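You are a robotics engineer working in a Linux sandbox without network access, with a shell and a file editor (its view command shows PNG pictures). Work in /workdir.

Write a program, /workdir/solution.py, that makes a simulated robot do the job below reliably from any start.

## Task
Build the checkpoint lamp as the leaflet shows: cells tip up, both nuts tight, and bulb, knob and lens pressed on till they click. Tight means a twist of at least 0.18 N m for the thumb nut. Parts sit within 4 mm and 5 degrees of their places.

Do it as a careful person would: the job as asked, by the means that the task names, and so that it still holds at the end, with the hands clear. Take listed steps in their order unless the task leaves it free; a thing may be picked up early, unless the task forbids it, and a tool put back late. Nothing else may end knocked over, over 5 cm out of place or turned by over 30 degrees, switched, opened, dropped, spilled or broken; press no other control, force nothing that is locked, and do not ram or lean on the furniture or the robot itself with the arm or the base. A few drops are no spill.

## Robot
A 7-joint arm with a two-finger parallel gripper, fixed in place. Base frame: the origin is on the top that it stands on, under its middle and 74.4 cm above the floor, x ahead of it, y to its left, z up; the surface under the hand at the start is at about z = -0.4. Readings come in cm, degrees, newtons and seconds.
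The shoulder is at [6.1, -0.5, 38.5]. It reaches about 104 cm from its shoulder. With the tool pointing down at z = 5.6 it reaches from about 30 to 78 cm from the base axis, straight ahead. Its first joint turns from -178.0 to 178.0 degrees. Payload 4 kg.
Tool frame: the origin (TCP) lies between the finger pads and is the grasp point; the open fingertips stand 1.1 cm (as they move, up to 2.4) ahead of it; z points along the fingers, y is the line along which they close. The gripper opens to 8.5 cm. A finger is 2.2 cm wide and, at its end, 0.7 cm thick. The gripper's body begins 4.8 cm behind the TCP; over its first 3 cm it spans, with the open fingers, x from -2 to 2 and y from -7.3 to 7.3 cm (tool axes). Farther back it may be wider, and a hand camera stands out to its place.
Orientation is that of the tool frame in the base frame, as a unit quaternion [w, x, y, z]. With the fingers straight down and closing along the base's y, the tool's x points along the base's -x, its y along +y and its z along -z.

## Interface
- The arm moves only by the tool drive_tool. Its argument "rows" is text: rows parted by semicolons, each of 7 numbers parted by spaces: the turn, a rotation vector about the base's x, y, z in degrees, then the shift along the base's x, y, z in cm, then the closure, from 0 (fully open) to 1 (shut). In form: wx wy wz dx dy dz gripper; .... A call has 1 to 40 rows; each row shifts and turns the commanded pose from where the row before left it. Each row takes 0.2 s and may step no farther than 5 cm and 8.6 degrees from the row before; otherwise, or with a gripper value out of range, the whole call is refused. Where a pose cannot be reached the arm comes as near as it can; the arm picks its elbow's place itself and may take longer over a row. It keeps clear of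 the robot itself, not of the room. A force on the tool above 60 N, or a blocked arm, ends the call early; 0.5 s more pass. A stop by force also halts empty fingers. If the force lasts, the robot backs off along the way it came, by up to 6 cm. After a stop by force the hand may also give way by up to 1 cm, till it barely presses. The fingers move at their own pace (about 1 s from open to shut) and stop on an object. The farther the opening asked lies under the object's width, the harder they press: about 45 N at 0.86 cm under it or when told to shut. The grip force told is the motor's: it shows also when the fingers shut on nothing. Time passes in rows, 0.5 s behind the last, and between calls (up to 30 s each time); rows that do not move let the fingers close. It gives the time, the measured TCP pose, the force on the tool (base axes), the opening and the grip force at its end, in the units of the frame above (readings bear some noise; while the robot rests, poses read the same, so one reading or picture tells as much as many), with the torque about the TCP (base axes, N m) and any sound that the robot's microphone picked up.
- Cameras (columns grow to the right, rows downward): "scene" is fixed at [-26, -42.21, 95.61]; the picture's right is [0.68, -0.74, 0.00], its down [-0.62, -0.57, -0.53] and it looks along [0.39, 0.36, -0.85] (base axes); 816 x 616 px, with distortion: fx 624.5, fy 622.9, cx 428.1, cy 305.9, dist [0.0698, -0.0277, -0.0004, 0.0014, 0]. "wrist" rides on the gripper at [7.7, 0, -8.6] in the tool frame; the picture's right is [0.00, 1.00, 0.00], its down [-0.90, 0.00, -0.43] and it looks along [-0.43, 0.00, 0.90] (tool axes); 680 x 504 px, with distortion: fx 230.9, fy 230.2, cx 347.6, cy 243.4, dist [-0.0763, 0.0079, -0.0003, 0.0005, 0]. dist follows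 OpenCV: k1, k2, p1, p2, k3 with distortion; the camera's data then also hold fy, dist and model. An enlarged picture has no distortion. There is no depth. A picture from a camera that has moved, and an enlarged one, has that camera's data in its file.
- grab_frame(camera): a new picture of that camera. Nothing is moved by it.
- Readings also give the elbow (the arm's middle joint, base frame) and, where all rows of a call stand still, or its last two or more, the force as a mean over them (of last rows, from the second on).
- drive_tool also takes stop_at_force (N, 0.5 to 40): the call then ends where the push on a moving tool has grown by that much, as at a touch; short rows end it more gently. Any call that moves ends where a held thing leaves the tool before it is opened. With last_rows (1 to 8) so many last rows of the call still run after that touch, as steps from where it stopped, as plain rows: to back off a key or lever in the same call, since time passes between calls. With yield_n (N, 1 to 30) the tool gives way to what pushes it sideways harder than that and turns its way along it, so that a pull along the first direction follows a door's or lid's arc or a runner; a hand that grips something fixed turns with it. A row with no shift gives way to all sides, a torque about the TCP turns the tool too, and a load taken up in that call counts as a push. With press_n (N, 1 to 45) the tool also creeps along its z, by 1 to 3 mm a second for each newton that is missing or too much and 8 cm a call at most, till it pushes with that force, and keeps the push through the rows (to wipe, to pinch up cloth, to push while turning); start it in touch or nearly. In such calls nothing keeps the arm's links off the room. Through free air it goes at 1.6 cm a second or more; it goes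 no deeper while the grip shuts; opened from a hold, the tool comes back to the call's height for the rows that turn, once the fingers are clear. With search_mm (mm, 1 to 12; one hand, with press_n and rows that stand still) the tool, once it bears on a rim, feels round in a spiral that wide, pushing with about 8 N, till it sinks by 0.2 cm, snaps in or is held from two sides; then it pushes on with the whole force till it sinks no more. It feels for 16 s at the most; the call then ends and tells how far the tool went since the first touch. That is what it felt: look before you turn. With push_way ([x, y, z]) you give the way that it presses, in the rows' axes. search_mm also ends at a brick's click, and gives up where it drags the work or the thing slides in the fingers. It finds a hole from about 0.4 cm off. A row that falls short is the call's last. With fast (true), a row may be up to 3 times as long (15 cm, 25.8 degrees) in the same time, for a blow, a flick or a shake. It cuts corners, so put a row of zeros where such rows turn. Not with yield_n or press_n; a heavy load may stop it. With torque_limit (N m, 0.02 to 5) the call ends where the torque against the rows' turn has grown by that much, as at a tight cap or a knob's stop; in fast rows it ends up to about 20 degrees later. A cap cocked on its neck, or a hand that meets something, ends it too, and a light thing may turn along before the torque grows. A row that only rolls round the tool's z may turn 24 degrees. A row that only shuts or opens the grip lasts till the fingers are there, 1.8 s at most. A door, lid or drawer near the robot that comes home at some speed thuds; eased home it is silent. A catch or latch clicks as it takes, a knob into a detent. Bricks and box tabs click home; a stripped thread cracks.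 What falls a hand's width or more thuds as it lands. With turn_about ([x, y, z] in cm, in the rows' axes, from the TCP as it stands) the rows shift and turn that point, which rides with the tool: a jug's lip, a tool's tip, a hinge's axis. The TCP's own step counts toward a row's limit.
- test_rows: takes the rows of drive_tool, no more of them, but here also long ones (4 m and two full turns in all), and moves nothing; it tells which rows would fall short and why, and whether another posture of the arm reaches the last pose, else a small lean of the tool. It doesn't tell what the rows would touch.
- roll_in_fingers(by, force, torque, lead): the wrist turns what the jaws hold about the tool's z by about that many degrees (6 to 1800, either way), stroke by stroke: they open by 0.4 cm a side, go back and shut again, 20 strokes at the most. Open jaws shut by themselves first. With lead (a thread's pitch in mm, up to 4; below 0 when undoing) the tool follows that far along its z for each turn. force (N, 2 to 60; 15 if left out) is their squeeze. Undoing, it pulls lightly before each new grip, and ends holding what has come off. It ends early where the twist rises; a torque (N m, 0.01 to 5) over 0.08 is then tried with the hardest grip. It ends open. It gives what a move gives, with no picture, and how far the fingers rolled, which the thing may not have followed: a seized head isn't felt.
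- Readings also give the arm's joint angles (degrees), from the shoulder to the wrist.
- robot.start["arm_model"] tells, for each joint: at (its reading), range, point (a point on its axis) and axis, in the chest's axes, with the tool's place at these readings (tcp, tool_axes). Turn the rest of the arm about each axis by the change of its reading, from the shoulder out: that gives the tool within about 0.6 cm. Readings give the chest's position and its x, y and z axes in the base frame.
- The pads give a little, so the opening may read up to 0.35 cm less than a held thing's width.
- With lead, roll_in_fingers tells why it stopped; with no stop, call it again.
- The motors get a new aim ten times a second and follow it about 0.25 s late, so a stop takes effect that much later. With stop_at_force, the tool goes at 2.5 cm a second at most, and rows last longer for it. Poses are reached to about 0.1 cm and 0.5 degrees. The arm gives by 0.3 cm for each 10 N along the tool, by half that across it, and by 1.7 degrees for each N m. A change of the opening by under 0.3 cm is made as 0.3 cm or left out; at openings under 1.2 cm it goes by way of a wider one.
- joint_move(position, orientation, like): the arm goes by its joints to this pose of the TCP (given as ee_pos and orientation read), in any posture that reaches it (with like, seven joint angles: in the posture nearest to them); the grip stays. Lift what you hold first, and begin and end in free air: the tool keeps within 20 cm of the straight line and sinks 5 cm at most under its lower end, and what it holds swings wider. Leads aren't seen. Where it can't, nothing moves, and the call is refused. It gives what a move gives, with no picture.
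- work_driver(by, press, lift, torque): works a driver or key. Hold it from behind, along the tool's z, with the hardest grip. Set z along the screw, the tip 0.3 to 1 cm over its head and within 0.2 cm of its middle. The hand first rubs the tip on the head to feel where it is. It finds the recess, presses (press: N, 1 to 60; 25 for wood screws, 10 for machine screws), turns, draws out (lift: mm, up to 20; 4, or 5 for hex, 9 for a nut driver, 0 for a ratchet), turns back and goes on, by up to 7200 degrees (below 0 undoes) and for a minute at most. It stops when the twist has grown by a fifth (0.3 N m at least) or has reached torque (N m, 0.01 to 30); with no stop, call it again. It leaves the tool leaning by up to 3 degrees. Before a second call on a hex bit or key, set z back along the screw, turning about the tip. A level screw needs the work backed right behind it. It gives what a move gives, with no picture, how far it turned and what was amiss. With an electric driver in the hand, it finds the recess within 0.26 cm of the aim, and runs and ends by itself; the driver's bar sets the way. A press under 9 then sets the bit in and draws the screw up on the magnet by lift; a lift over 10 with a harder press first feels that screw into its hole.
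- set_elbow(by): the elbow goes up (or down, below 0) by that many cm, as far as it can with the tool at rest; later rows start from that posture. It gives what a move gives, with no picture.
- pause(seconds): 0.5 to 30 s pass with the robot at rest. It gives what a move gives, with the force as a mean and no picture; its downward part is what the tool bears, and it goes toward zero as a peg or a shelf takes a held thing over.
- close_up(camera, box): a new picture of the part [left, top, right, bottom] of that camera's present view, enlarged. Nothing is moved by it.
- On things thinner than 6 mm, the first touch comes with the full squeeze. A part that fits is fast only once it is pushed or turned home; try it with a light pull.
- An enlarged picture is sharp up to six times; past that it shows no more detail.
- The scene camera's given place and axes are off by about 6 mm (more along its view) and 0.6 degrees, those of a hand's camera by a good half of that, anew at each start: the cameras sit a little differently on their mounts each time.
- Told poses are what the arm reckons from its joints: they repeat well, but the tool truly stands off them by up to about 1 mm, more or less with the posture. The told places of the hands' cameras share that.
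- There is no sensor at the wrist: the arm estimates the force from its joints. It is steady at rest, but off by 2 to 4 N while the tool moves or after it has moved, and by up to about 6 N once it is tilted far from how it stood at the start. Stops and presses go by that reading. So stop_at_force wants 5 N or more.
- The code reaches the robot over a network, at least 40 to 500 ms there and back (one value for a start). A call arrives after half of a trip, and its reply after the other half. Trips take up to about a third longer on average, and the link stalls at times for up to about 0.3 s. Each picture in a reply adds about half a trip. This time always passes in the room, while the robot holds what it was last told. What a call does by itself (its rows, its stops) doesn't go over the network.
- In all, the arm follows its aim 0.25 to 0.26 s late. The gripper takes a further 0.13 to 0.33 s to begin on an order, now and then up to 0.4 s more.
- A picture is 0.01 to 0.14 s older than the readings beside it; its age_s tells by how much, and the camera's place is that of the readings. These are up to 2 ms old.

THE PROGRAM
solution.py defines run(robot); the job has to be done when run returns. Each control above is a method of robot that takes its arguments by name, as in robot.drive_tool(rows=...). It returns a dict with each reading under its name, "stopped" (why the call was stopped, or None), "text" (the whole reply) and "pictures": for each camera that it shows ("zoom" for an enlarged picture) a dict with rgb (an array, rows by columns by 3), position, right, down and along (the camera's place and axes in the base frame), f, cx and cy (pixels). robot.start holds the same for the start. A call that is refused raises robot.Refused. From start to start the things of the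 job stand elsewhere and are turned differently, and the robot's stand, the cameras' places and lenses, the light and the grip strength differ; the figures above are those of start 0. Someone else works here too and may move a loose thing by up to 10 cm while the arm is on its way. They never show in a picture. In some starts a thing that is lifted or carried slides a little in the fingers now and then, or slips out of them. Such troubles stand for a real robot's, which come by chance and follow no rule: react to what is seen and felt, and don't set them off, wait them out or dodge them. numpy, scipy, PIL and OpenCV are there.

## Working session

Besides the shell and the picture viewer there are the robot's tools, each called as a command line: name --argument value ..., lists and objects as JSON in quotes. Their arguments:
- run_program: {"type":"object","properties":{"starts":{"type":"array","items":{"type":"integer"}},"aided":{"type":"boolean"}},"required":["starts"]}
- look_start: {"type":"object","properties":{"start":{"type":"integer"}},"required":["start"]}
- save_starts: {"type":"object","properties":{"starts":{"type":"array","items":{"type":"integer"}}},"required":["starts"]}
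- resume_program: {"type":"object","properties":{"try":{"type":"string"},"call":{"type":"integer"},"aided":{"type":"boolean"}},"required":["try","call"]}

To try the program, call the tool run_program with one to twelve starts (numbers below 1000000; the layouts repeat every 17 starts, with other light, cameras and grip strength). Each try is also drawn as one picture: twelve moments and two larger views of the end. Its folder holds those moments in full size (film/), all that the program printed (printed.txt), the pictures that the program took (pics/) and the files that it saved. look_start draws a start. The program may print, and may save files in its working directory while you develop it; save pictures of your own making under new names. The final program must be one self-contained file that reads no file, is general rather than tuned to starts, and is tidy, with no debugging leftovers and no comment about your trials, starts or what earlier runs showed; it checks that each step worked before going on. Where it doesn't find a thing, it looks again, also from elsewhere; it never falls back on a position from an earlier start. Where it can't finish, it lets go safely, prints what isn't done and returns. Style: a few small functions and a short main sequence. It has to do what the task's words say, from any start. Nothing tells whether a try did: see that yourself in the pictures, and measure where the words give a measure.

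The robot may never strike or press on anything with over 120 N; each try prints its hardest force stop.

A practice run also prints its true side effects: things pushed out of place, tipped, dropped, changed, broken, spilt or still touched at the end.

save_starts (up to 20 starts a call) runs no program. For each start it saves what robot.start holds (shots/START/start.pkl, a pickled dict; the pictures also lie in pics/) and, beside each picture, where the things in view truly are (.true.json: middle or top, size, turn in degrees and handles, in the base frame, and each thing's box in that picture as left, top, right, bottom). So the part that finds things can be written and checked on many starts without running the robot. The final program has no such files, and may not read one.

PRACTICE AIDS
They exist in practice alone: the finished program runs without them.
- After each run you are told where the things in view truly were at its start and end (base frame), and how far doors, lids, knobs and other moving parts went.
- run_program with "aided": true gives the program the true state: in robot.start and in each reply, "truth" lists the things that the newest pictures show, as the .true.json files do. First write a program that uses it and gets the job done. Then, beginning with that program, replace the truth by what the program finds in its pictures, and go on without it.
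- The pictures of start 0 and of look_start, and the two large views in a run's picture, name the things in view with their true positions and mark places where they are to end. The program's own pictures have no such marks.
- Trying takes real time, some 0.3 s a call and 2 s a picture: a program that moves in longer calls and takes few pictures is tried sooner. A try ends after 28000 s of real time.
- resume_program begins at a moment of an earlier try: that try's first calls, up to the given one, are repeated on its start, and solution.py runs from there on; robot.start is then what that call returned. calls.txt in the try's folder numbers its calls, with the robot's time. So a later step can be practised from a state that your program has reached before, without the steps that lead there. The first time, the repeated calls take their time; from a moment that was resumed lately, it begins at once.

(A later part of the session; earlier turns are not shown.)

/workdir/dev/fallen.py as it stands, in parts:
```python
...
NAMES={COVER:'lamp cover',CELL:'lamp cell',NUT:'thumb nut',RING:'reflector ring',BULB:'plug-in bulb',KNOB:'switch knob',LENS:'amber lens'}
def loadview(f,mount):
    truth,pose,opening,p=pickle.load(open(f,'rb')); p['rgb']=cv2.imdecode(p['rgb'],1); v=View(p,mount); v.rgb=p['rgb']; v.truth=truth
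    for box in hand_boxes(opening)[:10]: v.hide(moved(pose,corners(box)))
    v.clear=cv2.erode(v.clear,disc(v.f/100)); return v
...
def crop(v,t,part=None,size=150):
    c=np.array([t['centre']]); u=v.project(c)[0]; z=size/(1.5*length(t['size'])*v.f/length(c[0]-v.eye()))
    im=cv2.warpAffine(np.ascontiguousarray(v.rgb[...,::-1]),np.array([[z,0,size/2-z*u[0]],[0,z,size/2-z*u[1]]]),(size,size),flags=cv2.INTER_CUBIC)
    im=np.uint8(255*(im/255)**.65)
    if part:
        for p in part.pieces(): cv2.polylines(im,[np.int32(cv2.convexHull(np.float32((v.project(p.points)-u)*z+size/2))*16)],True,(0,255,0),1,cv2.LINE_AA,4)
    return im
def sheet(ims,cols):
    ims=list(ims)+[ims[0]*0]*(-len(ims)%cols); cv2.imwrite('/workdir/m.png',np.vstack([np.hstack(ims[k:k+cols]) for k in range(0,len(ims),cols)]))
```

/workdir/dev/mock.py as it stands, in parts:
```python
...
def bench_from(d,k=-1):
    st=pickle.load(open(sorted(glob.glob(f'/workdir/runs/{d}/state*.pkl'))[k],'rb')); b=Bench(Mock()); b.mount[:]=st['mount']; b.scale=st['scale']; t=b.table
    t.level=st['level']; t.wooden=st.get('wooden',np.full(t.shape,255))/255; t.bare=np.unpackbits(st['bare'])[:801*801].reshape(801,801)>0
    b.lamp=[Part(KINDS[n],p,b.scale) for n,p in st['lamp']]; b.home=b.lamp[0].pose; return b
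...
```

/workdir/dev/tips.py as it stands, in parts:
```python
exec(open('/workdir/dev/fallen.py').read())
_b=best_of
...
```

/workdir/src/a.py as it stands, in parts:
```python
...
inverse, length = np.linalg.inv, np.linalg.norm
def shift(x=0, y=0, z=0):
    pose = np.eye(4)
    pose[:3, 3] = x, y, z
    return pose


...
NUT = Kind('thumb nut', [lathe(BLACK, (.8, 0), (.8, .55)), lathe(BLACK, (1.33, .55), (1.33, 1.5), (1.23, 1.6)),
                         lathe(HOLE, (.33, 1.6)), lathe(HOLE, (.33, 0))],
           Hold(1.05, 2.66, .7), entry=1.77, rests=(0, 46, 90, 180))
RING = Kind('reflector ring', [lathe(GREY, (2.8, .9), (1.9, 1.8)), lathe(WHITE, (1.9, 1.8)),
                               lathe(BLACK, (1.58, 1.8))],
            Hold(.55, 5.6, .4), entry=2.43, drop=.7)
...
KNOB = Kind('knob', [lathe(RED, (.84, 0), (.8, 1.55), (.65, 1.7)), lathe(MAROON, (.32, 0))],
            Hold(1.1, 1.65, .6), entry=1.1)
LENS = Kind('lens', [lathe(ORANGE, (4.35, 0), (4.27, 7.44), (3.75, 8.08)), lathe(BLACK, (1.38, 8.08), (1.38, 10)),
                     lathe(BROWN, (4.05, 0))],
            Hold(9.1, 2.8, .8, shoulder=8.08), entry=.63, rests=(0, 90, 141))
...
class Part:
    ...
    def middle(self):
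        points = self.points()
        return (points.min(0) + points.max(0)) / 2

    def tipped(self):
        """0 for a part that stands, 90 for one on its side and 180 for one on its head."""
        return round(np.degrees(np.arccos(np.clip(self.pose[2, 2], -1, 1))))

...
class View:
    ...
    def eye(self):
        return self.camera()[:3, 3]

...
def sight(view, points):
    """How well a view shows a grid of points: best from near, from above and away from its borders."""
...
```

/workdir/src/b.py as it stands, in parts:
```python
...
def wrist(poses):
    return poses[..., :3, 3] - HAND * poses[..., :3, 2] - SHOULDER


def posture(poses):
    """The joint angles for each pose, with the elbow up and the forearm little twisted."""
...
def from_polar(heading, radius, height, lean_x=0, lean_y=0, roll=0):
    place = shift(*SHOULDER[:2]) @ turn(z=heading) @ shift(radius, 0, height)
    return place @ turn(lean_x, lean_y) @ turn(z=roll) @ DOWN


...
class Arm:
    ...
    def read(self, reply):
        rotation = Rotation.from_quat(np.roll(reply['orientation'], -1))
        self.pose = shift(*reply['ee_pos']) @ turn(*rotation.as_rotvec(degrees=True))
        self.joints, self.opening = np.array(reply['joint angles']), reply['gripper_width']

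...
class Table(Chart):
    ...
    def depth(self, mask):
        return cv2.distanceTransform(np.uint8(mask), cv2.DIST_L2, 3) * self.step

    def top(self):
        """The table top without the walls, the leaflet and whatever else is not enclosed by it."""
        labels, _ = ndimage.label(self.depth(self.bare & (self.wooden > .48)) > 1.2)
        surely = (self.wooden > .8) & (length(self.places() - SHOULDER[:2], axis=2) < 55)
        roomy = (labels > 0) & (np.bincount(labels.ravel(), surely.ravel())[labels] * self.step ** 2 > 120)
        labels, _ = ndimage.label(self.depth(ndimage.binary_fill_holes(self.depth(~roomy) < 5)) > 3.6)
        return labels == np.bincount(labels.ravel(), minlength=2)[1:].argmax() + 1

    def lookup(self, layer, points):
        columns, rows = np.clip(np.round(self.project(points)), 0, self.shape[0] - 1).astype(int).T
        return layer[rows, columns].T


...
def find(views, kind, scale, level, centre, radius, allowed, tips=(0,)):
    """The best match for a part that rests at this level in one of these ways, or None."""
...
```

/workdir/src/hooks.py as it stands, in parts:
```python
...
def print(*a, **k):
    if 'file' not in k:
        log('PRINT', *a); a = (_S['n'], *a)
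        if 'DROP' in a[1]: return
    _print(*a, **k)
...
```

```bash
cd /workdir; cat src/hooks.py src/drops.py build.sh dev/lg.sh dev/mock.py dev/mkresume.py; ls dev
```

```text
# ======== development hooks
import time as _t, pickle as _pk, traceback as _tb, os as _os
np.set_printoptions(precision=2, suppress=True, linewidth=200)
_LOG = open('log.txt', 'w'); _S = dict(n=0, t0=_t.time(), k=0, depth=0, clock=0)
def log(*a): print(f"[{_S['n']} {_S['clock']:.0f}s]", *a, file=_LOG, flush=True)
def _d(x):
    if isinstance(x, Part): return f"<{x.kind.name} {x.pose[:3,3]} z{x.pose[:3,2].round(3).tolist()} yaw{np.degrees(np.arctan2(x.pose[1,0],x.pose[0,0])):.1f} s{x.scale:.3f} sc{x.score:.2f}>"
    if isinstance(x, Plan): return 'none' if x.pick is None else f"<plan {x.cost:.1f}{' ENDS' * bool(x.part.kind.hold.cant) + ' RIM' * bool(x.part.kind.hold.offset)} {to_polar(x.pick).round().tolist()} {to_polar(x.put).round().tolist()}>"
    if isinstance(x, Kind): return x.name
    if isinstance(x, np.ndarray) and x.shape == (4, 4): return f"{x[:3,3]}{to_polar(x)[3:].round(1).tolist()}"
    if isinstance(x, (np.ndarray, tuple, float, int, str, bool)): return str(x)[:90]
    return ''
def _wrap(name):
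    f = globals()[name]
    def g(*a, **k):
        try: r = f(*a, **k)
        except Failed as e: log(name, 'FAILED', e); raise
        log(name, *[_d(x) for x in a if isinstance(x, Kind)], '->', _d(r)); return r
    globals()[name] = g
for _n in 'push_on_top find_loose locate cheapest pick cover_in_hand stud_offset aim insert calibrate better_place slide_base inspect sight_lamp recover'.split():
    if _n in globals(): _wrap(_n)
_vi = View.__init__
def _vinit(self, picture, mount): _vi(self, picture, mount); self.rgb = picture['rgb']; self.n = _S['n']
View.__init__ = _vinit
_fit = fit
def fit(views, part, free, *a, **k):
    r = _fit(views, part, free, *a, **k)
    if views[-1].f > 420 or len(free) > 3 or (len(views) == 1 and part.kind in (BASE, COVER) and views[0].n == _S['n']):
        if not _S.get('quiet'): log('  fit', _d(r), 'd', difference(part.pose, r.pose), ('mount %s' % difference(np.eye(4), views[0].mount)) if len(free) > 8 else '')
        v = views[-1]; im = np.ascontiguousarray(np.uint8(v.rgb)[..., ::-1]); im[v.clear == 0] //= 2
        for p in r.pieces(): cv2.polylines(im, [np.int32(cv2.convexHull(np.float32(v.project(p.points))) * 16)], True, (0, 255, 0), 1, cv2.LINE_AA, 4)
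        cv2.imwrite(f"fit{v.n:04d}_{part.kind.name.split()[-1]}.jpg", im)
    return r
_wu = way_up
def way_up(*a):
    _S['quiet'] = True; r = _wu(*a); _S['quiet'] = False; log('way_up', _d(r)); return r
_me = measure
def measure(views, part, *a):
    r = _me(views, part, *a)
    if len(views) == 1: log('  measure', part.kind.name, 'score %.2f' % r.score)
    return r
class _Robot:
    def __init__(s, r): s.r = r; s.start = r.start; s.Refused = r.Refused
    def __getattr__(s, name):
        def call(**k):
            
            try: r = getattr(s.r, name)(**k)
            except s.Refused as e: log('   . REFUSED', name, np.round(k.get('position', 0)), np.round(k.get('like', 0)), str(e)[:40]); raise
            _S['n'] += 1; _S['clock'] = r.get('clock', _S['clock'])
            if 'ee_pos' in r and name != 'close_up':
                std = ('clock', 'ee_pos', 'orientation', 'contact_f', 'ft_t', 'gripper_', 'joint', 'elbow', 'chest', 'mean force', 'truth')
                log('   .', name[:5], k['rows'].count(';') + 1 if 'rows' in k else '', *[f'{a[:6]}={b}' for a, b in k.items() if a in ('stop_at_force', 'press_n', 'search_mm', 'by', 'torque')], r['ee_pos'], 'F', r['contact_force'], 'Tz', r['ft_torque'][2], 'w', r['gripper_width'], 'q', [round(q) for q in r['joint angles']], ' / '.join(l[:170] for l in r['text'].split('\n') if not l.startswith(std)).replace('the force on the tool changed by as much as was asked; the commanded pose now lies on the row\'s line, as far along as the tool got', 'TOUCH'))
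            bn = _S.get('bench')
            if r.get('truth'): _S['truth'] = r['truth']
            if name == 'close_up' and r.get('truth') and bn and _S.get('kind') in bn.arm.lost: _pk.dump((r['truth'], bn.arm.pose, bn.arm.opening, {**r['pictures']['zoom'], 'rgb': cv2.imencode('.png', np.uint8(r['pictures']['zoom']['rgb']))[1]}), open(f"view{_S['n']:04d}.pkl", 'wb'))
            if name == 'close_up' and r.get('truth') and bn and bn.arm.held:
                m = bn.arm.load().middle(); t = min(r['truth'], key=lambda t: length(t['centre'] - m) if 'centre' in t else 99)
                log('  TRUE', t['name'], 'off', t['centre'] - m, 'tool', bn.arm.pose[:3, :3].T @ (t['centre'] - m), 'tilt', t.get('tilt'), 'yaw', t.get('yaw'), _d(bn.arm.load())[-30:])
            return r
        return call
_bi = Bench.__init__
def _binit(self, robot): _bi(self, robot); _S['bench'] = self
Bench.__init__ = _binit
def _map(tag):
    b = _S['bench']; r = b.relief(); im = np.uint8(np.clip(np.dstack([r.layers[3][0] * 6, r.sure * 12, ~b.table.bare * 160]), 0, 255))
    cv2.imwrite(f'map{_S["n"]:04d}_{tag}.png', im.transpose(1, 0, 2)[::-1, ::-1][100:560])
_inst = install
def install(bench, kind, *a):
    _S['kind'] = kind
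    _map(kind.name.split()[-1]); log('==== install', kind.name, 'real', round(_t.time() - _S['t0']), 'cpu', round(_t.process_time()))
    _pk.dump(dict(mount=bench.mount, scale=bench.scale, level=bench.table.level, warm=None, wooden=np.uint8(bench.table.wooden * 255), bare=np.packbits(bench.table.bare), lamp=[(p.kind.name, p.pose) for p in bench.lamp]), open(f"state{_S['n']:04d}.pkl", 'wb'))
    return _inst(bench, kind, *a)
STEPS = [(s[0], install if s[1] is _inst else s[1], *s[2:]) for s in STEPS]
_loc = locate
def locate(bench, kind):
    p = _loc(bench, kind); m = p.middle()
    t = min(_S.get('truth') or [{}], key=lambda t: length(t['centre'] - m) if 'centre' in t else 99)
    if t: log('  LOCATED', kind.name, 'tipped', p.tipped(), 'score %.2f' % p.score, 'true', t['name'], 'tilt', t.get('tilt'), 'off', t['centre'] - m)
    return p
import builtins as _b; _print = _b.print
def print(*a, **k):
    if 'file' not in k:
        log('PRINT', *a); a = (_S['n'], *a)
        if 'DROP' in a[1]: return
    _print(*a, **k)
_run = run
def run(robot):
    try: _run(_Robot(robot))
    except Exception: log(_tb.format_exc()); print(_tb.format_exc()[-300:])
    log('end real', round(_t.time() - _S['t0']), 'cpu', round(_t.process_time()))
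# ---- dev only: let each kind fall once from a lift, shorten the rest
_fetch, _todo = fetch, {CELL: 2, COVER: 1, NUT: 2, RING: 1, BULB: 1, KNOB: 1, LENS: 1}
def fetch(bench, kind, spot):
    r = _fetch(bench, kind, spot)
    if _todo[kind] and _S.get('last') != (kind, spot):
        _todo[kind] -= 1; _S['last'] = (kind, spot); arm = bench.arm
        arm.go(within_reach(shift(z=8) @ arm.pose)); arm.closure = 1 - (arm.opening + 1.2) / FULL_OPENING
        arm.lost[kind], arm.held = arm.pose[:3, 3], None
        arm.drive([(0, 0, 0, 0, 0, 1.8)] * 4)
        raise Failed('DROP')
    return r
def _short(bench):
    arm = bench.arm; w, arm.held = arm.opening, None; arm.call('roll_in_fingers', by=700, force=15, torque=.3, lead=2.5); arm.open_to(w + FINGER_ROOM)
STEPS = [(*s[:-1], _short) if s[-1] is screw_tight else s for k, s in enumerate(STEPS) if k not in (3, 4)]
_persist = persist
def persist(bench, name, *a):
    ok = _persist(bench, name, *a)
    if not ok: print('GAVE UP', name)
    return ok or name in ('cell', 'thumb nut', 'reflector ring', 'bulb', 'knob')
#!/bin/sh
# solution.py = clean source + development hooks + optional extra line
cat src/a.py src/b.py src/hooks.py > solution.py; [ -n "$1" ] && echo "$1" >> solution.py; python3 -m py_compile solution.py
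#!/bin/bash
# lg.sh RUN START FROM TO [width]
awk -v a=$3 -v b=$4 '{n=substr($1,2)+0} n>=a&&n<=b' /workdir/runs/$1_start$2/log.txt | sed -E 's/ +/ /g; s/, /,/g; s/ z\[-?0.0,-?0.0,1.0\]//; s/ s0\.9[0-9]+//; s/ [0-9]+s\]/]/; s/ \. / /; s/out of reach,approached as far as the arm can/OOR/; s/stopped in row/STOP/' | cut -c1-${5:-200}
import sys,glob,pickle,time,json
exec(open('/workdir/src/a.py').read()+open('/workdir/src/b.py').read())
np.set_printoptions(precision=2,suppress=True,linewidth=200)
KINDS={k.name:k for k in (BASE,COVER,CELL,NUT,RING,BULB,KNOB,LENS)}
class Mock:
    class Refused(Exception): pass
    def __init__(s): s.p=from_polar(0,30,30); s.start=s.r(); s.log=[]
    def r(s): return {'ee_pos':s.p[:3,3],'orientation':np.roll(Rotation.from_matrix(s.p[:3,:3]).as_quat(),1),'joint angles':posture(s.p[None])[0],'gripper_width':4,'text':'','stopped':None}
    def joint_move(s,position,orientation,like): s.p=shift(*position); s.p[:3,:3]=Rotation.from_quat(np.roll(orientation,-1)).as_matrix(); s.log.append(('J',to_polar(s.p).round(),np.round(like))); return s.r()
    def drive_tool(s,rows,**k):
        for r in rows.split(';'):
            v=list(map(float,r.split())); t=s.p[:3,3]+v[3:6]; s.p=turn(*v[:3])@s.p; s.p[:3,3]=t
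        s.log.append(('D',to_polar(s.p).round())); return s.r()
def bench_from(d,k=-1):
    st=pickle.load(open(sorted(glob.glob(f'/workdir/runs/{d}/state*.pkl'))[k],'rb')); b=Bench(Mock()); b.mount[:]=st['mount']; b.scale=st['scale']; t=b.table
    t.level=st['level']; t.wooden=st.get('wooden',np.full(t.shape,255))/255; t.bare=np.unpackbits(st['bare'])[:801*801].reshape(801,801)>0
    b.lamp=[Part(KINDS[n],p,b.scale) for n,p in st['lamp']]; b.home=b.lamp[0].pose; return b
def place(b,kind,x,y,tipped,yaw): p=resting(kind,b.scale,b.table.level,tipped,yaw); return replace(p,pose=shift(x,y)@p.pose)
def show(p): return f"{p.cost:.1f} {to_polar(p.pick).round()} {to_polar(p.put).round()}" if p.pick is not None else 'none'
import sys,pickle,glob,zlib,base64,numpy as np
d,n,step=sys.argv[1:4]; st=pickle.load(open(f'/workdir/runs/{d}/state{int(n):04d}.pkl','rb')); st['wooden']=st['wooden']//32*32+16
print(f'''
import zlib as _z, base64 as _64
_st = _pk.loads(_z.decompress(_64.b64decode({base64.b64encode(zlib.compress(pickle.dumps(st),9))!r})))
def _restore(b):
    K = {{k.name: k for k in (BASE, COVER, CELL, NUT, RING, BULB, KNOB, LENS)}}; t = b.table
    b.mount[:] = _st['mount']; b.scale = _st['scale']; t.level = _st['level']
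    b.lamp = [Part(K[n], p, b.scale) for n, p in _st['lamp']]; b.home = b.lamp[0].pose
    b.arm.robot.start['pictures'] = b.arm.robot.grab_frame(camera='wrist')['pictures']
    b.arm.closure = 1 - b.arm.opening / FULL_OPENING
    t.wooden = _st['wooden'] / 255; t.bare = np.unpackbits(_st['bare'])[:801 * 801].reshape(801, 801) > 0
    for side in (-25, 0, 25): b.travel(from_polar(side, 28, 45)); b.wide_views()
    {"b.arm.lost[%s] = np.array([%s, %s, 0.])" % tuple(sys.argv[4:7]) if len(sys.argv)>4 else ""}
_run2 = run
def run(robot):
    global STEPS
    if robot.start['clock'] > 1: STEPS = [('restore', _restore)] + STEPS[{step}:]
    _run2(robot)
''')
col.py
crops.py
ed.py
fallen.py
hull.py
lg.sh
lib0.py
m1.py
m2.py
m3.py
m4.py
m5.py
meas.py
mkresume.py
mock.py
off.py
proto.py
proto2.py
refusals.py
replay.py
scores.py
seat.py
slid.py
slides.py
stats.py
t1.py
t2.py
t3.py
t30.py
t31.py
t32.py
t33.py
t4.py
t5.py
t6.py
tips.py
```

```bash
cd /workdir; dev/lg.sh 027 258 820 900 220 | grep -vE " fit " | head -70
```

```text
[820] drive 9 stop_a=10 [41.48,1.71,7.44] F [-0.1,-1.4,1.8] Tz -0.05 w 2.65 q [-3,44,-2,123,-13,15,-61] 
[821] drive 18 stop_a=6 [41.47,1.73,5.44] F [-0.4,-1.1,0.7] Tz -0.12 w 2.65 q [-3,47,-3,123,-14,12,-60] STOP 13: TOUCH
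[822] drive 8 stop_a=6 [41.44,1.73,5.43] F [-2.3,-1.2,1.8] Tz -0.14 w 2.65 q [-3,47,-2,123,-14,12,-60] STOP 3: TOUCH
[823] drive 1 [41.54,1.66,5.42] F [-0.2,-0.7,2.5] Tz -0.02 w 3.43 q [-4,47,-3,123,-14,11,-60] 
[824] drive 3 stop_a=6 [41.56,1.51,7.91] F [0.5,-0.6,1.4] Tz -0.14 w 3.43 q [-4,43,-2,123,-14,15,-60] 
[825] drive 3 [41.48,1.53,15.13] F [-1.1,-1.4,1.8] Tz -0.25 w 3.43 q [-1,32,2,122,-12,28,-62] 
[826] joint [41.82,0.17,15.91] F [0.3,0.0,0.4] Tz -0.13 w 3.43 q [1,30,1,122,-1,28,-74] 
[827] joint [37.73,0.79,22.93] F [1.1,-0.3,1.2] Tz -0.26 w 3.43 q [0,16,-1,126,0,36,-38] 
[828] joint [33.55,1.2,30.04] F [0.1,1.0,2.6] Tz -0.22 w 3.43 q [-2,2,-5,126,0,48,0] 
[830] find_loose lens -> <lens [43.87 -7.02 3.89] z[-0.258,0.966,0.0] yaw104.9 sc0.50>
[831] joint [49.88,-3.11,29.97] F [0.6,1.0,3.0] Tz -0.17 w 3.43 q [-5,18,-1,108,0,44,0] 
[834] joint [34.95,-2.14,30.0] F [-0.5,1.2,2.1] Tz -0.22 w 3.43 q [-6,3,-2,125,0,48,0] 
[836] find_loose lens -> <lens [43.88 -7.03 3.89] z[-0.258,0.966,0.0] yaw105.0 sc0.52>
[836] locate lens -> <lens [43.88 -7.03 3.89] z[-0.258,0.966,0.0] yaw105.0 sc0.52>
[836] LOCATED lens tipped 90 score 0.52 true amber lens tilt 90 off [-0.19 0.34 -0.19]
[836] cheapest -> none
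[836] cheapest -> <plan 13.6 [5.0,35.0,5.0,-44.0,-8.0,100.0] [-3.0,36.0,10.0,-30.0,-33.0,-42.0]>
[837] drive 1 [35.02,-2.13,30.02] F [-0.1,1.1,2.5] Tz -0.19 w 3.43 q [-6,4,-2,125,0,48,0] 
[838] joint [37.89,5.43,25.57] F [-1.5,-0.1,0.7] Tz -0.22 w 3.43 q [9,12,-2,126,2,37,41] 
[839] joint [40.11,13.79,21.59] F [0.6,0.9,2.4] Tz -0.34 w 3.43 q [23,21,0,123,5,30,78] 
[840] joint [40.68,8.34,18.38] F [-1.1,1.3,2.6] Tz -0.09 w 3.43 q [29,31,-1,118,30,41,47] 
[841] joint [41.19,3.06,15.12] F [-0.4,2.3,2.6] Tz -0.18 w 3.43 q [39,46,0,119,55,52,17] 
[842] drive 4 stop_a=10 [41.21,3.05,11.69] F [0.3,2.3,1.9] Tz -0.09 w 3.43 q [40,52,1,119,57,49,12] 
[843] measure lens score 0.53
[844] drive 5 stop_a=6 [41.2,3.02,10.87] F [-0.3,3.4,1.4] Tz 0.07 w 3.43 q [41,53,2,120,59,47,10] 
[845] drive 27 stop_a=6 [41.21,3.04,5.4] F [0.2,3.4,2.0] Tz -0.18 w 3.43 q [42,61,4,117,63,43,4] 
[846] drive 1 stop_a=6 [41.23,3.05,5.32] F [-0.3,2.1,2.9] Tz -0.1 w 3.43 q [42,61,4,117,62,43,4] 
[847] drive 1 [41.23,3.06,5.31] F [-0.2,2.3,3.3] Tz -0.1 w 2.65 q [42,61,4,117,62,43,4] 
[847] pick -> 
[848] drive 7 [41.21,3.04,23.82] F [-0.1,2.5,1.7] Tz -0.19 w 2.65 q [37,33,-3,119,49,61,28] 
[849] joint [40.05,13.77,30.33] F [0.4,-0.1,0.6] Tz -0.2 w 2.65 q [22,11,-2,115,4,48,80] 
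[850] joint [38.68,10.73,30.08] F [-0.8,-1.0,-0.1] Tz -0.21 w 2.65 q [22,8,2,120,3,46,30] 
[851] joint [37.39,8.3,29.84] F [1.0,0.4,0.0] Tz -0.07 w 2.65 q [19,6,3,123,2,44,-15] 
[852] joint [36.08,6.07,29.62] F [-0.2,-0.3,0.9] Tz -0.07 w 2.65 q [20,4,7,126,2,44,-58] 
[853] joint [38.9,2.13,26.71] F [1.0,1.7,2.0] Tz -0.18 w 2.65 q [35,15,4,130,45,44,-110] 
[854] joint [41.87,-1.58,23.89] F [0.3,1.4,3.3] Tz -0.12 w 2.65 q [33,25,-1,142,88,44,-162] 
[855] drive 12 stop_a=10 [42.09,-1.63,15.09] F [-1.1,1.3,2.9] Tz -0.09 w 2.65 q [-11,81,-74,143,101,118,-176] OOR: row 10 (row 10: joint 6,7 at its end (1 is at the shoulder); short by 1.0 cm and 0.0 degrees)
[855] PRINT lens: the arm did not get there
[856] drive 3 [42.1,-1.58,23.89] F [-0.4,2.0,1.9] Tz -0.2 w 2.65 q [-14,54,-75,140,88,97,-164] 
[857] set_e by=30 [42.08,-1.58,23.88] F [-0.7,2.2,3.2] Tz -0.18 w 2.65 q [25,26,-10,142,88,48,-162] OOR: row 1
[858] joint [39.36,2.23,26.7] F [-0.5,2.7,1.8] Tz -0.17 w 2.65 q [26,15,-5,128,45,46,-110] 
[859] joint [36.23,5.84,29.61] F [-0.5,1.7,1.0] Tz -0.14 w 2.65 q [10,4,-3,126,3,43,-60] 
[860] joint [37.65,8.53,29.88] F [0.2,0.6,1.3] Tz -0.26 w 2.65 q [15,6,-2,122,3,45,-9] 
[861] joint [38.98,11.03,30.08] F [0.3,-0.3,0.9] Tz -0.05 w 2.65 q [16,9,-4,119,4,46,35] 
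[862] joint [40.08,13.72,30.29] F [-0.1,0.8,0.6] Tz -0.2 w 2.65 q [21,11,-2,115,3,47,80] 
[863] joint [41.25,3.1,23.81] F [0.3,2.5,1.6] Tz -0.17 w 2.65 q [39,34,-1,118,48,61,30] 
[864] drive 17 stop_a=10 [41.26,3.06,7.4] F [0.0,2.3,0.7] Tz -0.22 w 2.65 q [43,58,4,118,60,44,7] 
[865] drive 18 stop_a=6 [41.23,3.07,5.34] F [-0.9,3.4,2.3] Tz 0.01 w 2.65 q [43,61,5,117,62,42,5] STOP 13: TOUCH
[866] drive 8 stop_a=6 [41.21,3.1,5.31] F [-1.2,2.1,2.2] Tz 0.05 w 2.65 q [43,61,5,117,62,42,5] STOP 3: TOUCH
[867] drive 1 [41.21,3.1,5.3] F [-0.9,1.9,2.1] Tz 0.05 w 3.43 q [43,62,5,117,62,42,5] 
[868] drive 3 stop_a=6 [40.72,4.75,7.12] F [0.0,1.8,2.1] Tz -0.27 w 3.43 q [44,59,3,116,58,45,8] 
[869] drive 3 [40.72,4.8,15.05] F [1.1,1.5,2.8] Tz -0.17 w 3.43 q [42,47,0,119,53,53,17] 
[870] joint [39.45,15.56,21.59] F [-0.1,1.1,2.1] Tz -0.09 w 3.43 q [25,21,-1,123,4,30,76] 
[871] joint [36.09,8.46,26.03] F [-0.6,-0.6,1.0] Tz -0.26 w 3.43 q [19,10,2,127,1,39,37] 
[872] joint [32.81,3.65,29.97] F [0.4,0.9,2.8] Tz -0.15 w 3.43 q [13,1,6,127,0,49,0] 
[875] joint [34.33,15.58,27.16] F [-0.4,0.2,2.8] Tz -0.21 w 3.43 q [28,12,-1,121,0,46,0] 
[876] joint [33.06,31.97,24.28] F [-1.1,0.4,1.8] Tz -0.22 w 3.43 q [49,26,0,106,0,48,0] 
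[877] sight_lamp -> 
[877] recover -> 
[877] ==== install lens real 3814 cpu 562
[877] find_loose lens -> <lens [43.89 -6.93 3.89] z[-0.258,0.966,0.0] yaw104.9 sc0.54>
[878] joint [41.34,14.91,27.12] F [-0.7,-0.2,1.4] Tz -0.1 w 3.43 q [23,16,0,115,0,43,1] 
[879] joint [49.92,-3.08,30.0] F [0.0,0.9,3.1] Tz -0.18 w 3.43 q [-4,17,1,108,0,43,0] 
[882] joint [34.98,-2.1,30.03] F [0.4,-0.6,0.4] Tz -0.02 w 3.43 q [-4,3,1,125,0,48,0] 
[884] find_loose lens -> <lens [43.92 -6.98 3.89] z[-0.259,0.966,0.0] yaw105.0 sc0.53>
[884] locate lens -> <lens [43.92 -6.98 3.89] z[-0.259,0.966,0.0] yaw105.0 sc0.53>
[884] LOCATED lens tipped 90 score 0.53 true amber lens tilt 90 off [-0.23 0.4 -0.19]
[884] cheapest -> none
[884] cheapest -> <plan 13.6 [5.0,35.0,5.0,-44.0,-8.0,100.0] [-3.0,36.0,10.0,-30.0,-33.0,-42.0]>
[885] drive 1 [35.02,-2.1,30.0] F [-0.6,0.3,0.6] Tz -0.01 w 3.43 q [-4,3,1,125,0,48,0] 
```

```bash
cd /workdir; cat > dev/t40.py <<'E'
exec(open('/workdir/dev/mock.py').read())
p=from_polar(-3,36,10,-30,-33,-42)
for h in (0,3,6,9,12,14,16): print(h,posture((shift(z=h)@p)[None])[0].round(), length(wrist(shift(z=h)@p)))
E
python3 dev/t40.py; dev/lg.sh 027 260 865 900 220 | grep -vE " fit |joint" | head -40
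```

```text
0 [ 33.  57.   0. 143. -62. -51. -24.] 25.523708844954985
3 [ 33.  50.   0. 144. -66. -49. -18.] 24.93793588888613
6 [ 33.  43.   0. 144. -71. -47. -10.] 24.705092179434516
9 [ 33.  36.   0. 144. -78. -45.  -0.] 24.835106458207864
12 [ 33.  29.   0. 143. -86. -44.  11.] 25.322390210773538
14 [  33.   25.    0.  142.   88.   44. -161.] 25.836358130564516
16 [  33.   21.    0.  141.   82.   44. -153.] 26.491722422577492
[865] drive 1 [22.24,2.11,1.88] F [-2.7,-2.5,-0.6] Tz 0.2 w 1.6 q [68,71,8,134,53,22,-21] 
[865] pick -> 
[866] drive 3 [22.24,2.1,9.89] F [-3.5,-1.4,-3.4] Tz 0.24 w 1.6 q [64,56,3,139,48,33,-13] 
[867] drive 4 [22.23,2.12,17.04] F [-0.2,-2.2,-2.7] Tz -0.11 w 2.75 q [60,41,-3,140,40,45,-3] heard: thud
[867] PRINT knob: DROP
[868] drive 1 [22.22,2.1,17.05] F [-0.4,-1.8,-2.6] Tz -0.11 w 3.56 q [60,41,-3,140,40,45,-3] 
[875] sight_lamp -> 
[875] recover -> 
[875] ==== install knob real 7160 cpu 2081
[875] find_loose knob -> <knob [11.49 -1.66 -0.77] yaw0.0 sc0.44>
[881] find_loose knob -> <knob [11.67 -1.84 -0.77] yaw0.0 sc0.46>
[882] drive 1 [27.11,-6.33,30.0] F [-1.3,-2.3,-1.9] Tz -0.21 w 8.48 q [-20,-4,-3,132,0,52,0] 
[887] way_up <knob [11.54 -1.89 -0.85] yaw0.0 sc0.51>
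[887] locate knob -> <knob [11.54 -1.89 -0.85] yaw0.0 sc0.51>
[887] LOCATED knob tipped 0 score 0.51 true switch knob tilt 0 off [-0.04 -0.11 0.02]
[887] find_loose lens -> 
[887] cheapest -> <plan 41.4 [-19.0,7.0,2.0,1.0,40.0,-1.0] [18.0,34.0,10.0,-39.0,-10.0,105.0]>
[887] cheapest -> <plan 48.6 [-19.0,7.0,2.0,1.0,40.0,-1.0] [52.0,33.0,2.0,5.0,40.0,-7.0]>
[888] drive 1 [29.76,0.51,13.85] F [-1.2,-2.0,-1.9] Tz -0.16 w 2.45 q [-1,27,-2,144,4,9,27] 
[889] drive 1 [29.73,0.56,15.43] F [-1.0,-0.7,-2.9] Tz -0.28 w 2.45 q [1,24,0,144,-1,13,32] 
[891] drive 6 [12.88,-2.33,15.61] F [-0.4,-1.9,-0.9] Tz -0.34 w 2.45 q [-18,39,2,141,-1,39,1] OOR: row 6 (row 6: the arm would meet the robot's body; short by 0.6 cm and 2.0 degrees)
[892] drive 12 stop_a=10 [12.84,-2.33,13.0] F [-2.1,0.0,-0.1] Tz -0.13 w 2.45 q [-19,45,2,141,-2,34,2] OOR: row 4 (row 4: the arm would meet the robot's body; short by 0.9 cm and 0.0 degrees)
[892] pick FAILED the arm did not get there
[892] PRINT knob: the arm did not get there
[893] drive 1 [12.84,-2.33,13.0] F [-2.0,-0.1,-0.2] Tz -0.13 w 3.24 q [-19,45,2,141,-2,34,2] 
[894] drive 1 [12.84,-2.31,15.35] F [-0.1,-0.2,-3.0] Tz -0.21 w 3.24 q [-18,40,2,141,-1,38,2] 
[900] sight_lamp -> 
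[900] recover -> 
[900] ==== install knob real 7218 cpu 2104
[900] find_loose knob -> <knob [11.53 -2.55 0.05] z[0.193,0.981,0.0] yaw78.9 sc0.44>
```

```bash
cd /workdir; for s in 256:600:672 257:440:514 260:300:370 269:455:540; do IFS=: read a b c <<< $s; echo "== $a"; dev/lg.sh 027 $a $b $c 130 | grep -vE " fit |joint|drive|set_e|measure" | awk '!s[$2 $3 $5 $6 $7 $8 $9]++' | head -24; done
```

```text
== 256
[602] insert -> 
[612] push_on_top -> 
[615] sight_lamp -> 
[617] inspect -> 
[617] ==== install knob real 2608 cpu 370
[617] find_loose knob -> <knob [32.16 16.89 -0.13] yaw0.0 sc0.52>
[624] find_loose knob -> <knob [32.2 16.85 -0.13] yaw0.0 sc0.58>
[624] locate knob -> <knob [32.2 16.85 -0.13] yaw0.0 sc0.58>
[624] LOCATED knob tipped 0 score 0.58 true switch knob tilt 0 off [-0. 0.05 -0.16]
[624] find_loose lens -> <lens [49.52 -3.91 -0.13] yaw0.0 sc0.04>
[624] cheapest -> <plan 1.0 [33.0,31.0,3.0,-3.0,4.0,37.0] [8.0,35.0,10.0,4.0,-3.0,-121.0]>
[624] cheapest -> <plan 8.0 [33.0,31.0,3.0,-0.0,-0.0,37.0] [36.0,32.0,3.0,-0.0,0.0,-6.0]>
[634] pick -> 
[636] PRINT knob: DROP
[643] recover -> 
[643] ==== install knob real 2671 cpu 378
[643] find_loose knob -> <knob [ 8.86 -26.46 0.65] z[0.945,-0.326,0.0] yaw-19.0 sc0.10>
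[651] find_loose knob -> <knob [ 13.85 -25.01 0.65] z[-0.018,1.0,0.0] yaw91.0 sc0.11>
[662] find_loose knob -> <knob [ 26.43 -36.56 -0.13] yaw0.0 sc0.11>
[670] find_loose knob -> <knob [ 28.48 -34.16 1.45] z[0.0,0.0,-1.0] yaw180.0 sc0.10>
[670] locate FAILED it is nowhere to be seen
[670] PRINT knob: it is nowhere to be seen
== 257
[445] sight_lamp -> 
[447] inspect -> 
[447] ==== install reflector ring real 1973 cpu 286
[447] find_loose reflector ring -> <reflector ring [ 7.59 28.65 -0.64] yaw0.0 sc0.43>
[454] find_loose reflector ring -> <reflector ring [ 7.57 28.69 -0.64] yaw0.0 sc0.46>
[454] locate reflector ring -> <reflector ring [ 7.57 28.69 -0.64] yaw0.0 sc0.46>
[454] LOCATED reflector ring tipped 0 score 0.46 true reflector ring tilt 0 off [ 0.03 0.01 -0.43]
[454] find_loose lens -> 
[454] cheapest -> <plan 1.4 [87.0,29.0,2.0,-5.0,8.0,33.0] [0.0,33.0,10.0,2.0,10.0,-12.0]>
[454] cheapest -> <plan 9.1 [87.0,29.0,2.0,-5.0,8.0,33.0] [52.0,32.0,2.0,1.0,10.0,-7.0]>
[463] pick -> 
[465] PRINT reflector ring: DROP
[473] recover -> 
[473] ==== install reflector ring real 2041 cpu 294
[473] find_loose reflector ring -> <reflector ring [18.16 27.06 1.98] z[0.669,0.743,0.0] yaw48.0 sc0.26>
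[480] find_loose reflector ring -> <reflector ring [17.84 25.77 1.98] z[-0.559,-0.83,0.0] yaw-124.0 sc0.06>
[480] find_loose reflector ring -> <reflector ring [ 70.36 -31.2 1.98] z[-0.663,-0.748,0.0] yaw-131.6 sc0.21>
[488] find_loose reflector ring -> <reflector ring [ 67.02 -32.18 1.98] z[0.683,0.73,0.0] yaw46.9 sc0.15>
[488] find_loose reflector ring -> <reflector ring [-0.48 23.06 -0.64] yaw0.0 sc0.20>
[497] find_loose reflector ring -> <reflector ring [-0.36 23.12 -0.64] yaw0.0 sc0.23>
[497] find_loose reflector ring -> <reflector ring [ 57.1 -23.33 1.98] z[0.655,0.756,0.0] yaw49.1 sc0.12>
[510] find_loose reflector ring -> <reflector ring [ 57.12 -23.36 1.98] z[0.636,0.772,0.0] yaw50.5 sc0.13>
[513] find_loose reflector ring -> <reflector ring [ 25.41 -19.04 1.98] z[-0.675,-0.738,0.0] yaw-132.5 sc0.09>
[513] locate FAILED it is nowhere to be seen
== 260
[301] TRUE thumb nut off [0.12 0. 0.04] tool [ 0.12 -0.02 -0.04] tilt 0 yaw 50.0 ,1.0] yaw-56.9 sc0.62>
[301] stud_offset -> [-0.03 -0.11 0. ]
[301] aim -> [35.5 -3.56 10.01][-0.2,0.1,-0.1]
[307] insert -> 
[308] roll_ by=700 torque=0.3 [35.47,-3.6,10.48] F [0.0,0.6,-0.4] Tz -0.16 w 3.89 q [16,39,32,136,-67,21,-92] fingers rolled: 700.
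[315] sight_lamp -> 
[317] inspect -> 
[317] ==== install thumb nut real 1287 cpu 179
[317] find_loose thumb nut -> <thumb nut [38.97 18.21 -0.77] yaw0.0 sc0.32>
[324] find_loose thumb nut -> <thumb nut [39.12 18.21 -0.77] yaw0.0 sc0.31>
[324] find_loose thumb nut -> <thumb nut [14.71 57.27 0.53] z[-0.865,-0.502,0.0] yaw-149.9 sc0.28>
[331] find_loose thumb nut -> <thumb nut [15.79 54.68 0.53] z[-0.626,0.78,0.0] yaw128.8 sc0.20>
[331] find_loose thumb nut -> <thumb nut [11.46 37.18 -0.21] z[-0.372,0.615,0.695] yaw121.2 sc0.31>
[337] find_loose thumb nut -> <thumb nut [10.17 38.71 0.53] z[0.737,-0.676,0.0] yaw-42.6 sc0.23>
[337] find_loose thumb nut -> <thumb nut [28.23 16.1 0.53] z[0.121,-0.993,0.0] yaw-83.1 sc0.14>
[340] find_loose thumb nut -> <thumb nut [32.69 7.59 7.27] yaw0.0 sc0.17>
[346] find_loose thumb nut -> <thumb nut [33.01 8.17 8.57] z[0.438,-0.899,0.0] yaw-64.1 sc0.09>
[346] find_loose thumb nut -> <thumb nut [35.73 -7.54 -0.21] z[-0.051,0.718,0.695] yaw94.1 sc0.16>
[355] find_loose thumb nut -> <thumb nut [ 33.84 -35.24 -0.77] yaw0.0 sc0.13>
[365] find_loose thumb nut -> <thumb nut [ 33.83 -35.25 -0.77] yaw0.0 sc0.13>
[369] find_loose thumb nut -> <thumb nut [-10.17 -9.36 0.53] z[0.765,0.644,0.0] yaw40.1 sc0.15>
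[369] locate FAILED it is nowhere to be seen
[369] PRINT thumb nut: it is nowhere to be seen
== 269
[462] pick -> 
[463] sight_lamp FAILED it slipped out of the fingers
[463] aim FAILED it slipped out of the fingers
[463] PRINT reflector ring: it slipped out of the fingers
[470] sight_lamp -> 
[470] recover -> 
[470] ==== install reflector ring real 2010 cpu 306
[470] find_loose reflector ring -> <reflector ring [55.52 10. 2.3 ] z[0.855,-0.519,0.0] yaw-31.3 sc0.12>
[473] find_loose reflector ring -> <reflector ring [51.54 13.28 2.3 ] z[0.833,-0.553,0.0] yaw-33.6 sc0.16>
[477] find_loose reflector ring -> <reflector ring [-35.27 -7.17 -0.39] yaw0.0 sc0.09>
[481] find_loose reflector ring -> <reflector ring [ 16.39 -55.64 2.3 ] z[-0.582,-0.813,0.0] yaw-125.6 sc0.19>
[487] find_loose reflector ring -> <reflector ring [ 17.01 -56.23 2.3 ] z[-0.727,-0.687,0.0] yaw-136.6 sc0.12>
[487] find_loose reflector ring -> <reflector ring [-30.82 -15.45 -0.39] yaw0.0 sc0.12>
[487] locate FAILED it is nowhere to be seen
[487] PRINT reflector ring: it is nowhere to be seen
[493] ==== install reflector ring real 2435 cpu 394
[493] find_loose reflector ring -> <reflector ring [-10.87 -41.73 -0.39] yaw0.0 sc0.12>
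[508] find_loose reflector ring -> <reflector ring [-11.06 -41.72 -0.39] yaw0.0 sc0.11>
[512] find_loose reflector ring -> <reflector ring [ 49.45 -28.94 2.3 ] z[-0.635,-0.772,0.0] yaw-129.4 sc0.10>
[517] find_loose reflector ring -> <reflector ring [ 49.35 -28.87 2.3 ] z[-0.633,-0.774,0.0] yaw-129.2 sc0.10>
[523] ==== install reflector ring real 2993 cpu 504
[523] find_loose reflector ring -> <reflector ring [ 22.37 -47.73 2.3 ] z[-0.761,0.649,0.0] yaw139.5 sc0.11>
[531] find_loose reflector ring -> <reflector ring [ 49.46 -28.97 2.3 ] z[-0.634,-0.774,0.0] yaw-129.3 sc0.10>
[535] find_loose reflector ring -> <reflector ring [ 49.63 -29.11 2.3 ] z[-0.629,-0.777,0.0] yaw-129.0 sc0.11>
```

```bash
cd /workdir; cat dev/fallen.py
```

```text
# offline cases for fallen parts: (start, call, kind, wide views, close views, truth)
exec(open('/workdir/dev/mock.py').read())
import re,os
NAMES={COVER:'lamp cover',CELL:'lamp cell',NUT:'thumb nut',RING:'reflector ring',BULB:'plug-in bulb',KNOB:'switch knob',LENS:'amber lens'}
def loadview(f,mount):
    truth,pose,opening,p=pickle.load(open(f,'rb')); p['rgb']=cv2.imdecode(p['rgb'],1); v=View(p,mount); v.rgb=p['rgb']; v.truth=truth
    for box in hand_boxes(opening)[:10]: v.hide(moved(pose,corners(box)))
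    v.clear=cv2.erode(v.clear,disc(v.f/100)); return v
def cases(run):
    for d in sorted(glob.glob(f'/workdir/runs/{run}_start*')):
        L=open(d+'/log.txt').read().split('\n'); fs=sorted(glob.glob(d+'/view*.pkl')); b=bench_from(os.path.basename(d),0); seen=[]
        for k,l in enumerate(L):
            m=re.match(r'\[(\d+) .*find_loose (.*) -> <',l)
            if not m: continue
            n=int(m[1]); f=f'{d}/view{n:04d}.pkl'; kind=KINDS[m[2]]
            if f not in fs or f'{d}/view{n-1:04d}.pkl' in fs or fs.index(f)<5 or not any('fit <'+kind.name in x for x in L[k-2:k]): continue
            i=fs.index(f)
            if int(fs[i-2][-8:-4])-int(fs[i-3][-8:-4])!=1: continue
            vs=[loadview(g,b.mount) for g in fs[i-1:i+1]]
            ts=[t for t in vs[1].truth+vs[0].truth if t['name']==NAMES[kind]]
            if not ts: continue
            t=min(ts,key=lambda t:length(vs[1].project(np.array([t['centre']]))-(340,250)))
            if any(length(np.subtract(t['centre'],s))<.3 for s in seen): continue
            seen.append(t['centre']); yield d.split('start')[-1],n,kind,b,[loadview(g,b.mount) for g in fs[i-5:i-1]],vs,t
def crop(v,t,part=None,size=150):
    c=np.array([t['centre']]); u=v.project(c)[0]; z=size/(1.5*length(t['size'])*v.f/length(c[0]-v.eye()))
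    im=cv2.warpAffine(np.ascontiguousarray(v.rgb[...,::-1]),np.array([[z,0,size/2-z*u[0]],[0,z,size/2-z*u[1]]]),(size,size),flags=cv2.INTER_CUBIC)
    im=np.uint8(255*(im/255)**.65)
    if part:
        for p in part.pieces(): cv2.polylines(im,[np.int32(cv2.convexHull(np.float32((v.project(p.points)-u)*z+size/2))*16)],True,(0,255,0),1,cv2.LINE_AA,4)
    return im
def sheet(ims,cols):
    ims=list(ims)+[ims[0]*0]*(-len(ims)%cols); cv2.imwrite('/workdir/m.png',np.vstack([np.hstack(ims[k:k+cols]) for k in range(0,len(ims),cols)]))
```

```bash
cd /workdir; cat > dev/t41.py <<'E'
exec(open('/workdir/dev/fallen.py').read())
ims=[]
for s,kind,n0,n1,xy in ((256,KNOB,636,800,(13.8,25.7)),(257,RING,465,600,(-.3,23.2)),(260,NUT,317,370,(39.3,18.2)),(269,RING,463,600,(42.5,15.5)),(263,KNOB,750,900,(22.9,-3.6)),(271,LENS,739,915,(34.8,-17.9))):
    d=f'027_start{s}'; b=bench_from(d,0); c=[]
    for f in sorted(glob.glob(f'/workdir/runs/{d}/view*.pkl')):
        n=int(f[-8:-4])
        if n0<=n<=n1:
            v=loadview(f,b.mount); ts=[t for t in v.truth if t['name']==NAMES[kind] and length(np.subtract(t['centre'][:2],xy))<4]
            if ts: c.append((sight(v,np.array(ts[0]['centre'])[None,None]).item(),n,v,ts[0]))
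    c.sort(key=lambda x:-x[0]); keep=[]
    for x in c:
        if all(length(x[2].eye()-k[2].eye())>5 for k in keep): keep.append(x)
    print(s,[(round(q,2),n) for q,n,_,_ in keep[:5]], keep and {k:keep[0][3].get(k) for k in('centre','tilt')})
    row=[crop(v,{**t,'size':np.maximum(t['size'],5)},size=200) for _,_,v,t in keep[:5]]
    ims+=row+[np.zeros((200,200,3),np.uint8)]*(5-len(row))
sheet(ims,5)
E
python3 dev/t41.py
```

```text
256 [(1.64, 762), (0.83, 640), (0.27, 682), (0.18, 790), (0.0, 643)] {'centre': [13.8, 25.7, 0.5], 'tilt': 90}
257 [(1.39, 496), (1.14, 469), (0.87, 479), (0.87, 581), (0.02, 501)] {'centre': [-0.3, 23.2, 0.2], 'tilt': 180}
260 [(1.58, 323), (1.3, 346), (1.3, 343), (1.07, 321), (0.33, 354)] {'centre': [39.3, 18.2, -0.1], 'tilt': 180}
269 [(1.6, 496), (0.73, 499), (0.4, 530), (0.24, 593), (0.04, 480)] {'centre': [42.5, 15.5, 1.6], 'tilt': 128}
263 [(3.61, 864), (1.88, 775), (1.84, 780), (1.44, 765), (1.37, 771)] {'centre': [22.9, -3.6, 0.6], 'tilt': 89}
271 [(9.68, 911), (6.89, 795), (2.05, 753), (1.89, 831), (1.24, 812)] {'centre': [34.6, -18.0, 3.1], 'tilt': 90}
```

View /workdir/m.png

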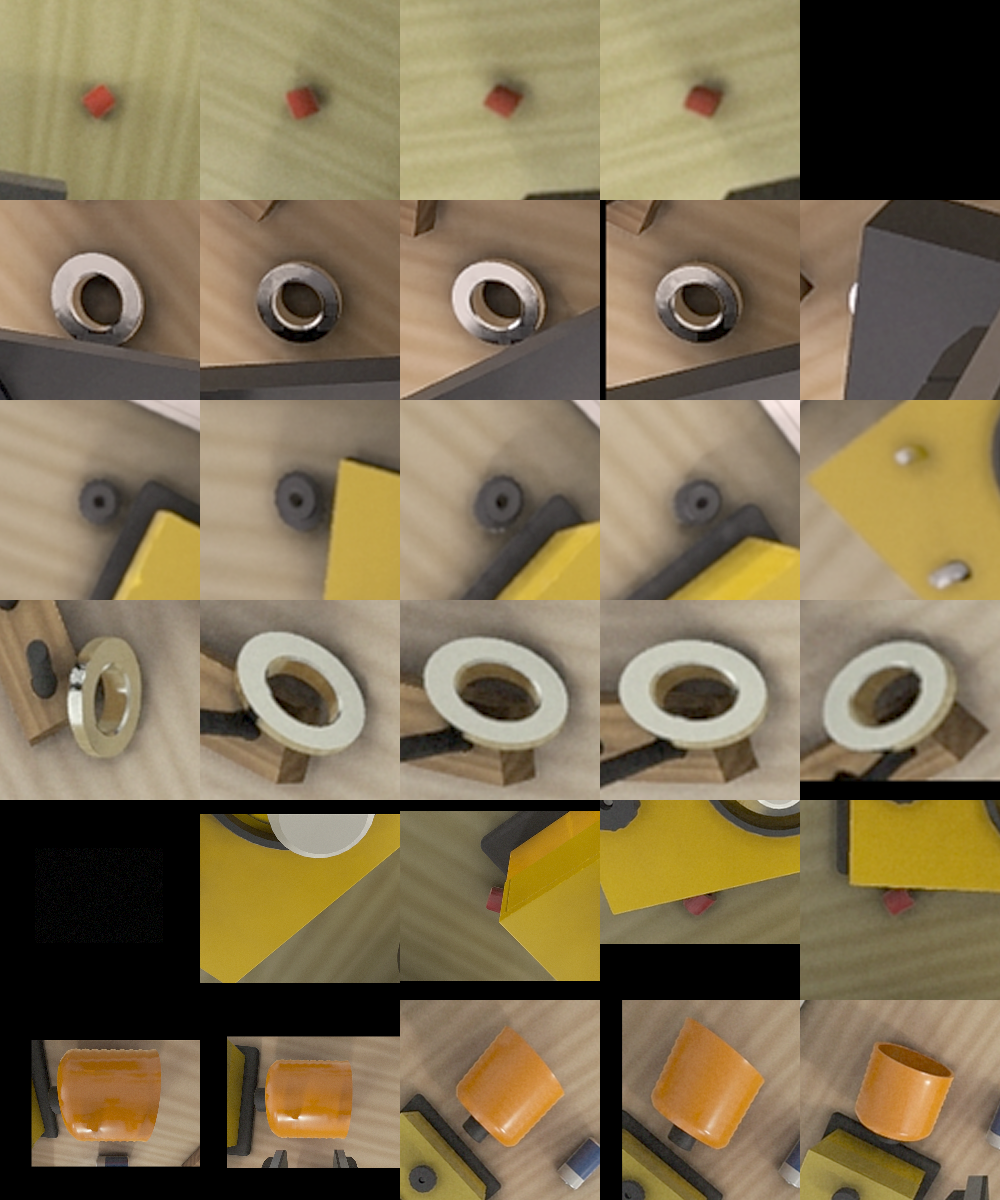

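```bash
cd /workdir; cat > dev/t42.py <<'E'
exec(open('/workdir/dev/fallen.py').read())
import os
def st(d,n):
    fs=sorted(glob.glob(f'/workdir/runs/{d}/state*.pkl')); return bench_from(d,max(k for k,f in enumerate(fs) if int(f[-8:-4])<=n))
d='027_start256'; b=st(d,700); t=b.table
print(t.lookup(t.depth(~t.top()),np.array([13.8,25.7,0])))
cv2.imwrite('m.png',np.uint8(np.dstack([t.top()*120,t.wooden*255,~t.bare*200])).transpose(1,0,2)[::-1,::-1][200:600,100:700])
vs=[loadview(f'runs/{d}/view{n:04d}.pkl',b.mount) for n in (639,640)]
b.arm.lost[KNOB]=0
p=find(vs,KNOB,b.scale,t.level,np.array([13.8,25.7,0]),20,None,KNOB.rests); print(p.middle(),p.score,p.tipped())
d='027_start269'; b=st(d,500); t=b.table
vs=[loadview(f'runs/{d}/view{n:04d}.pkl',b.mount) for n in (495,496,498,499)]
for tips in (90,115,135,155,180,45):
    p=find(vs,RING,b.scale,t.level,np.array([42.5,15.5,0]),10,None,[tips]); print(tips,p and (p.middle(),p.score,p.tipped()))
E
python3 dev/t42.py; dev/lg.sh 027 271 715 800 170 | grep -vE " fit |joint|set_e" | grep -E "cheap|LOCATED|PRINT|STOP|drive 1 \[" | head -30
```

```text
0.0
[715] drive 1 [36.58,-25.38,9.36] F [-1.4,0.0,-2.0] Tz -0.14 w 2.64 q [-39,42,1,116,-2,22,1] 
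[717] PRINT lens: DROP
[718] drive 1 [36.57,-25.36,24.57] F [-0.5,-0.2,-1.8] Tz -0.12 w 4.59 q [-39,24,1,110,0,47,0] 
[730] LOCATED lens tipped 90 score 0.27 true amber lens tilt 90 off [ 0.56 1.03 -0.02]
[730] cheapest -> none
[730] cheapest -> <plan 30.3 [-41.0,31.0,5.0,-0.0,0.0,53.0] [-42.0,47.0,5.0,0.0,0.0,-18.0]>
[731] drive 1 [28.57,-14.58,30.0] F [-0.8,1.6,-2.2] Tz -0.15 w 3.46 q [-40,2,-7,127,0,49,0] 
[739] drive 1 [29.33,-20.27,4.74] F [1.6,0.7,-1.4] Tz -0.13 w 0.0 q [-42,47,0,133,3,0,50] 
[739] PRINT lens: the fingers did not close on it
[740] drive 1 [29.33,-20.27,4.74] F [1.8,0.8,-1.4] Tz -0.12 w 0.79 q [-42,47,0,133,3,0,50] 
[775] PRINT lens: it is nowhere to be seen
[776] drive 1 [29.09,34.75,30.0] F [-0.3,0.5,0.4] Tz -0.17 w 1.58 q [55,15,-1,111,0,44,0] 
[789] LOCATED lens tipped 90 score 0.27 true amber lens tilt 90 off [ 0.52 1.08 -0.02]
[789] cheapest -> none
[789] cheapest -> <plan 28.3 [-42.0,31.0,5.0,21.0,-14.0,56.0] [46.0,33.0,9.0,-45.0,47.0,44.0]>
[790] drive 1 [28.59,-15.05,29.98] F [1.4,-0.2,-1.5] Tz -0.15 w 3.46 q [-38,2,-4,127,0,49,0] 
[799] drive 1 [28.63,-20.57,4.27] F [0.3,0.3,-1.8] Tz -0.17 w 0.0 q [-101,70,-47,140,-43,-28,134] 
[799] PRINT lens: the fingers did not close on it
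[800] drive 1 [28.63,-20.57,4.27] F [0.3,0.4,-1.8] Tz -0.19 w 0.79 q [-101,70,-47,140,-43,-28,134] Traceback (most recent call last):
  File "/workdir/dev/t42.py", line 8, in <module>
    vs=[loadview(f'runs/{d}/view{n:04d}.pkl',b.mount) for n in (639,640)]
        ~~~~~~~~^^^^^^^^^^^^^^^^^^^^^^^^^^^^^^^^^^^^^
  File "<string>", line 6, in loadview
FileNotFoundError: [Errno 2] No such file or directory: 'runs/027_start256/view0639.pkl'
```

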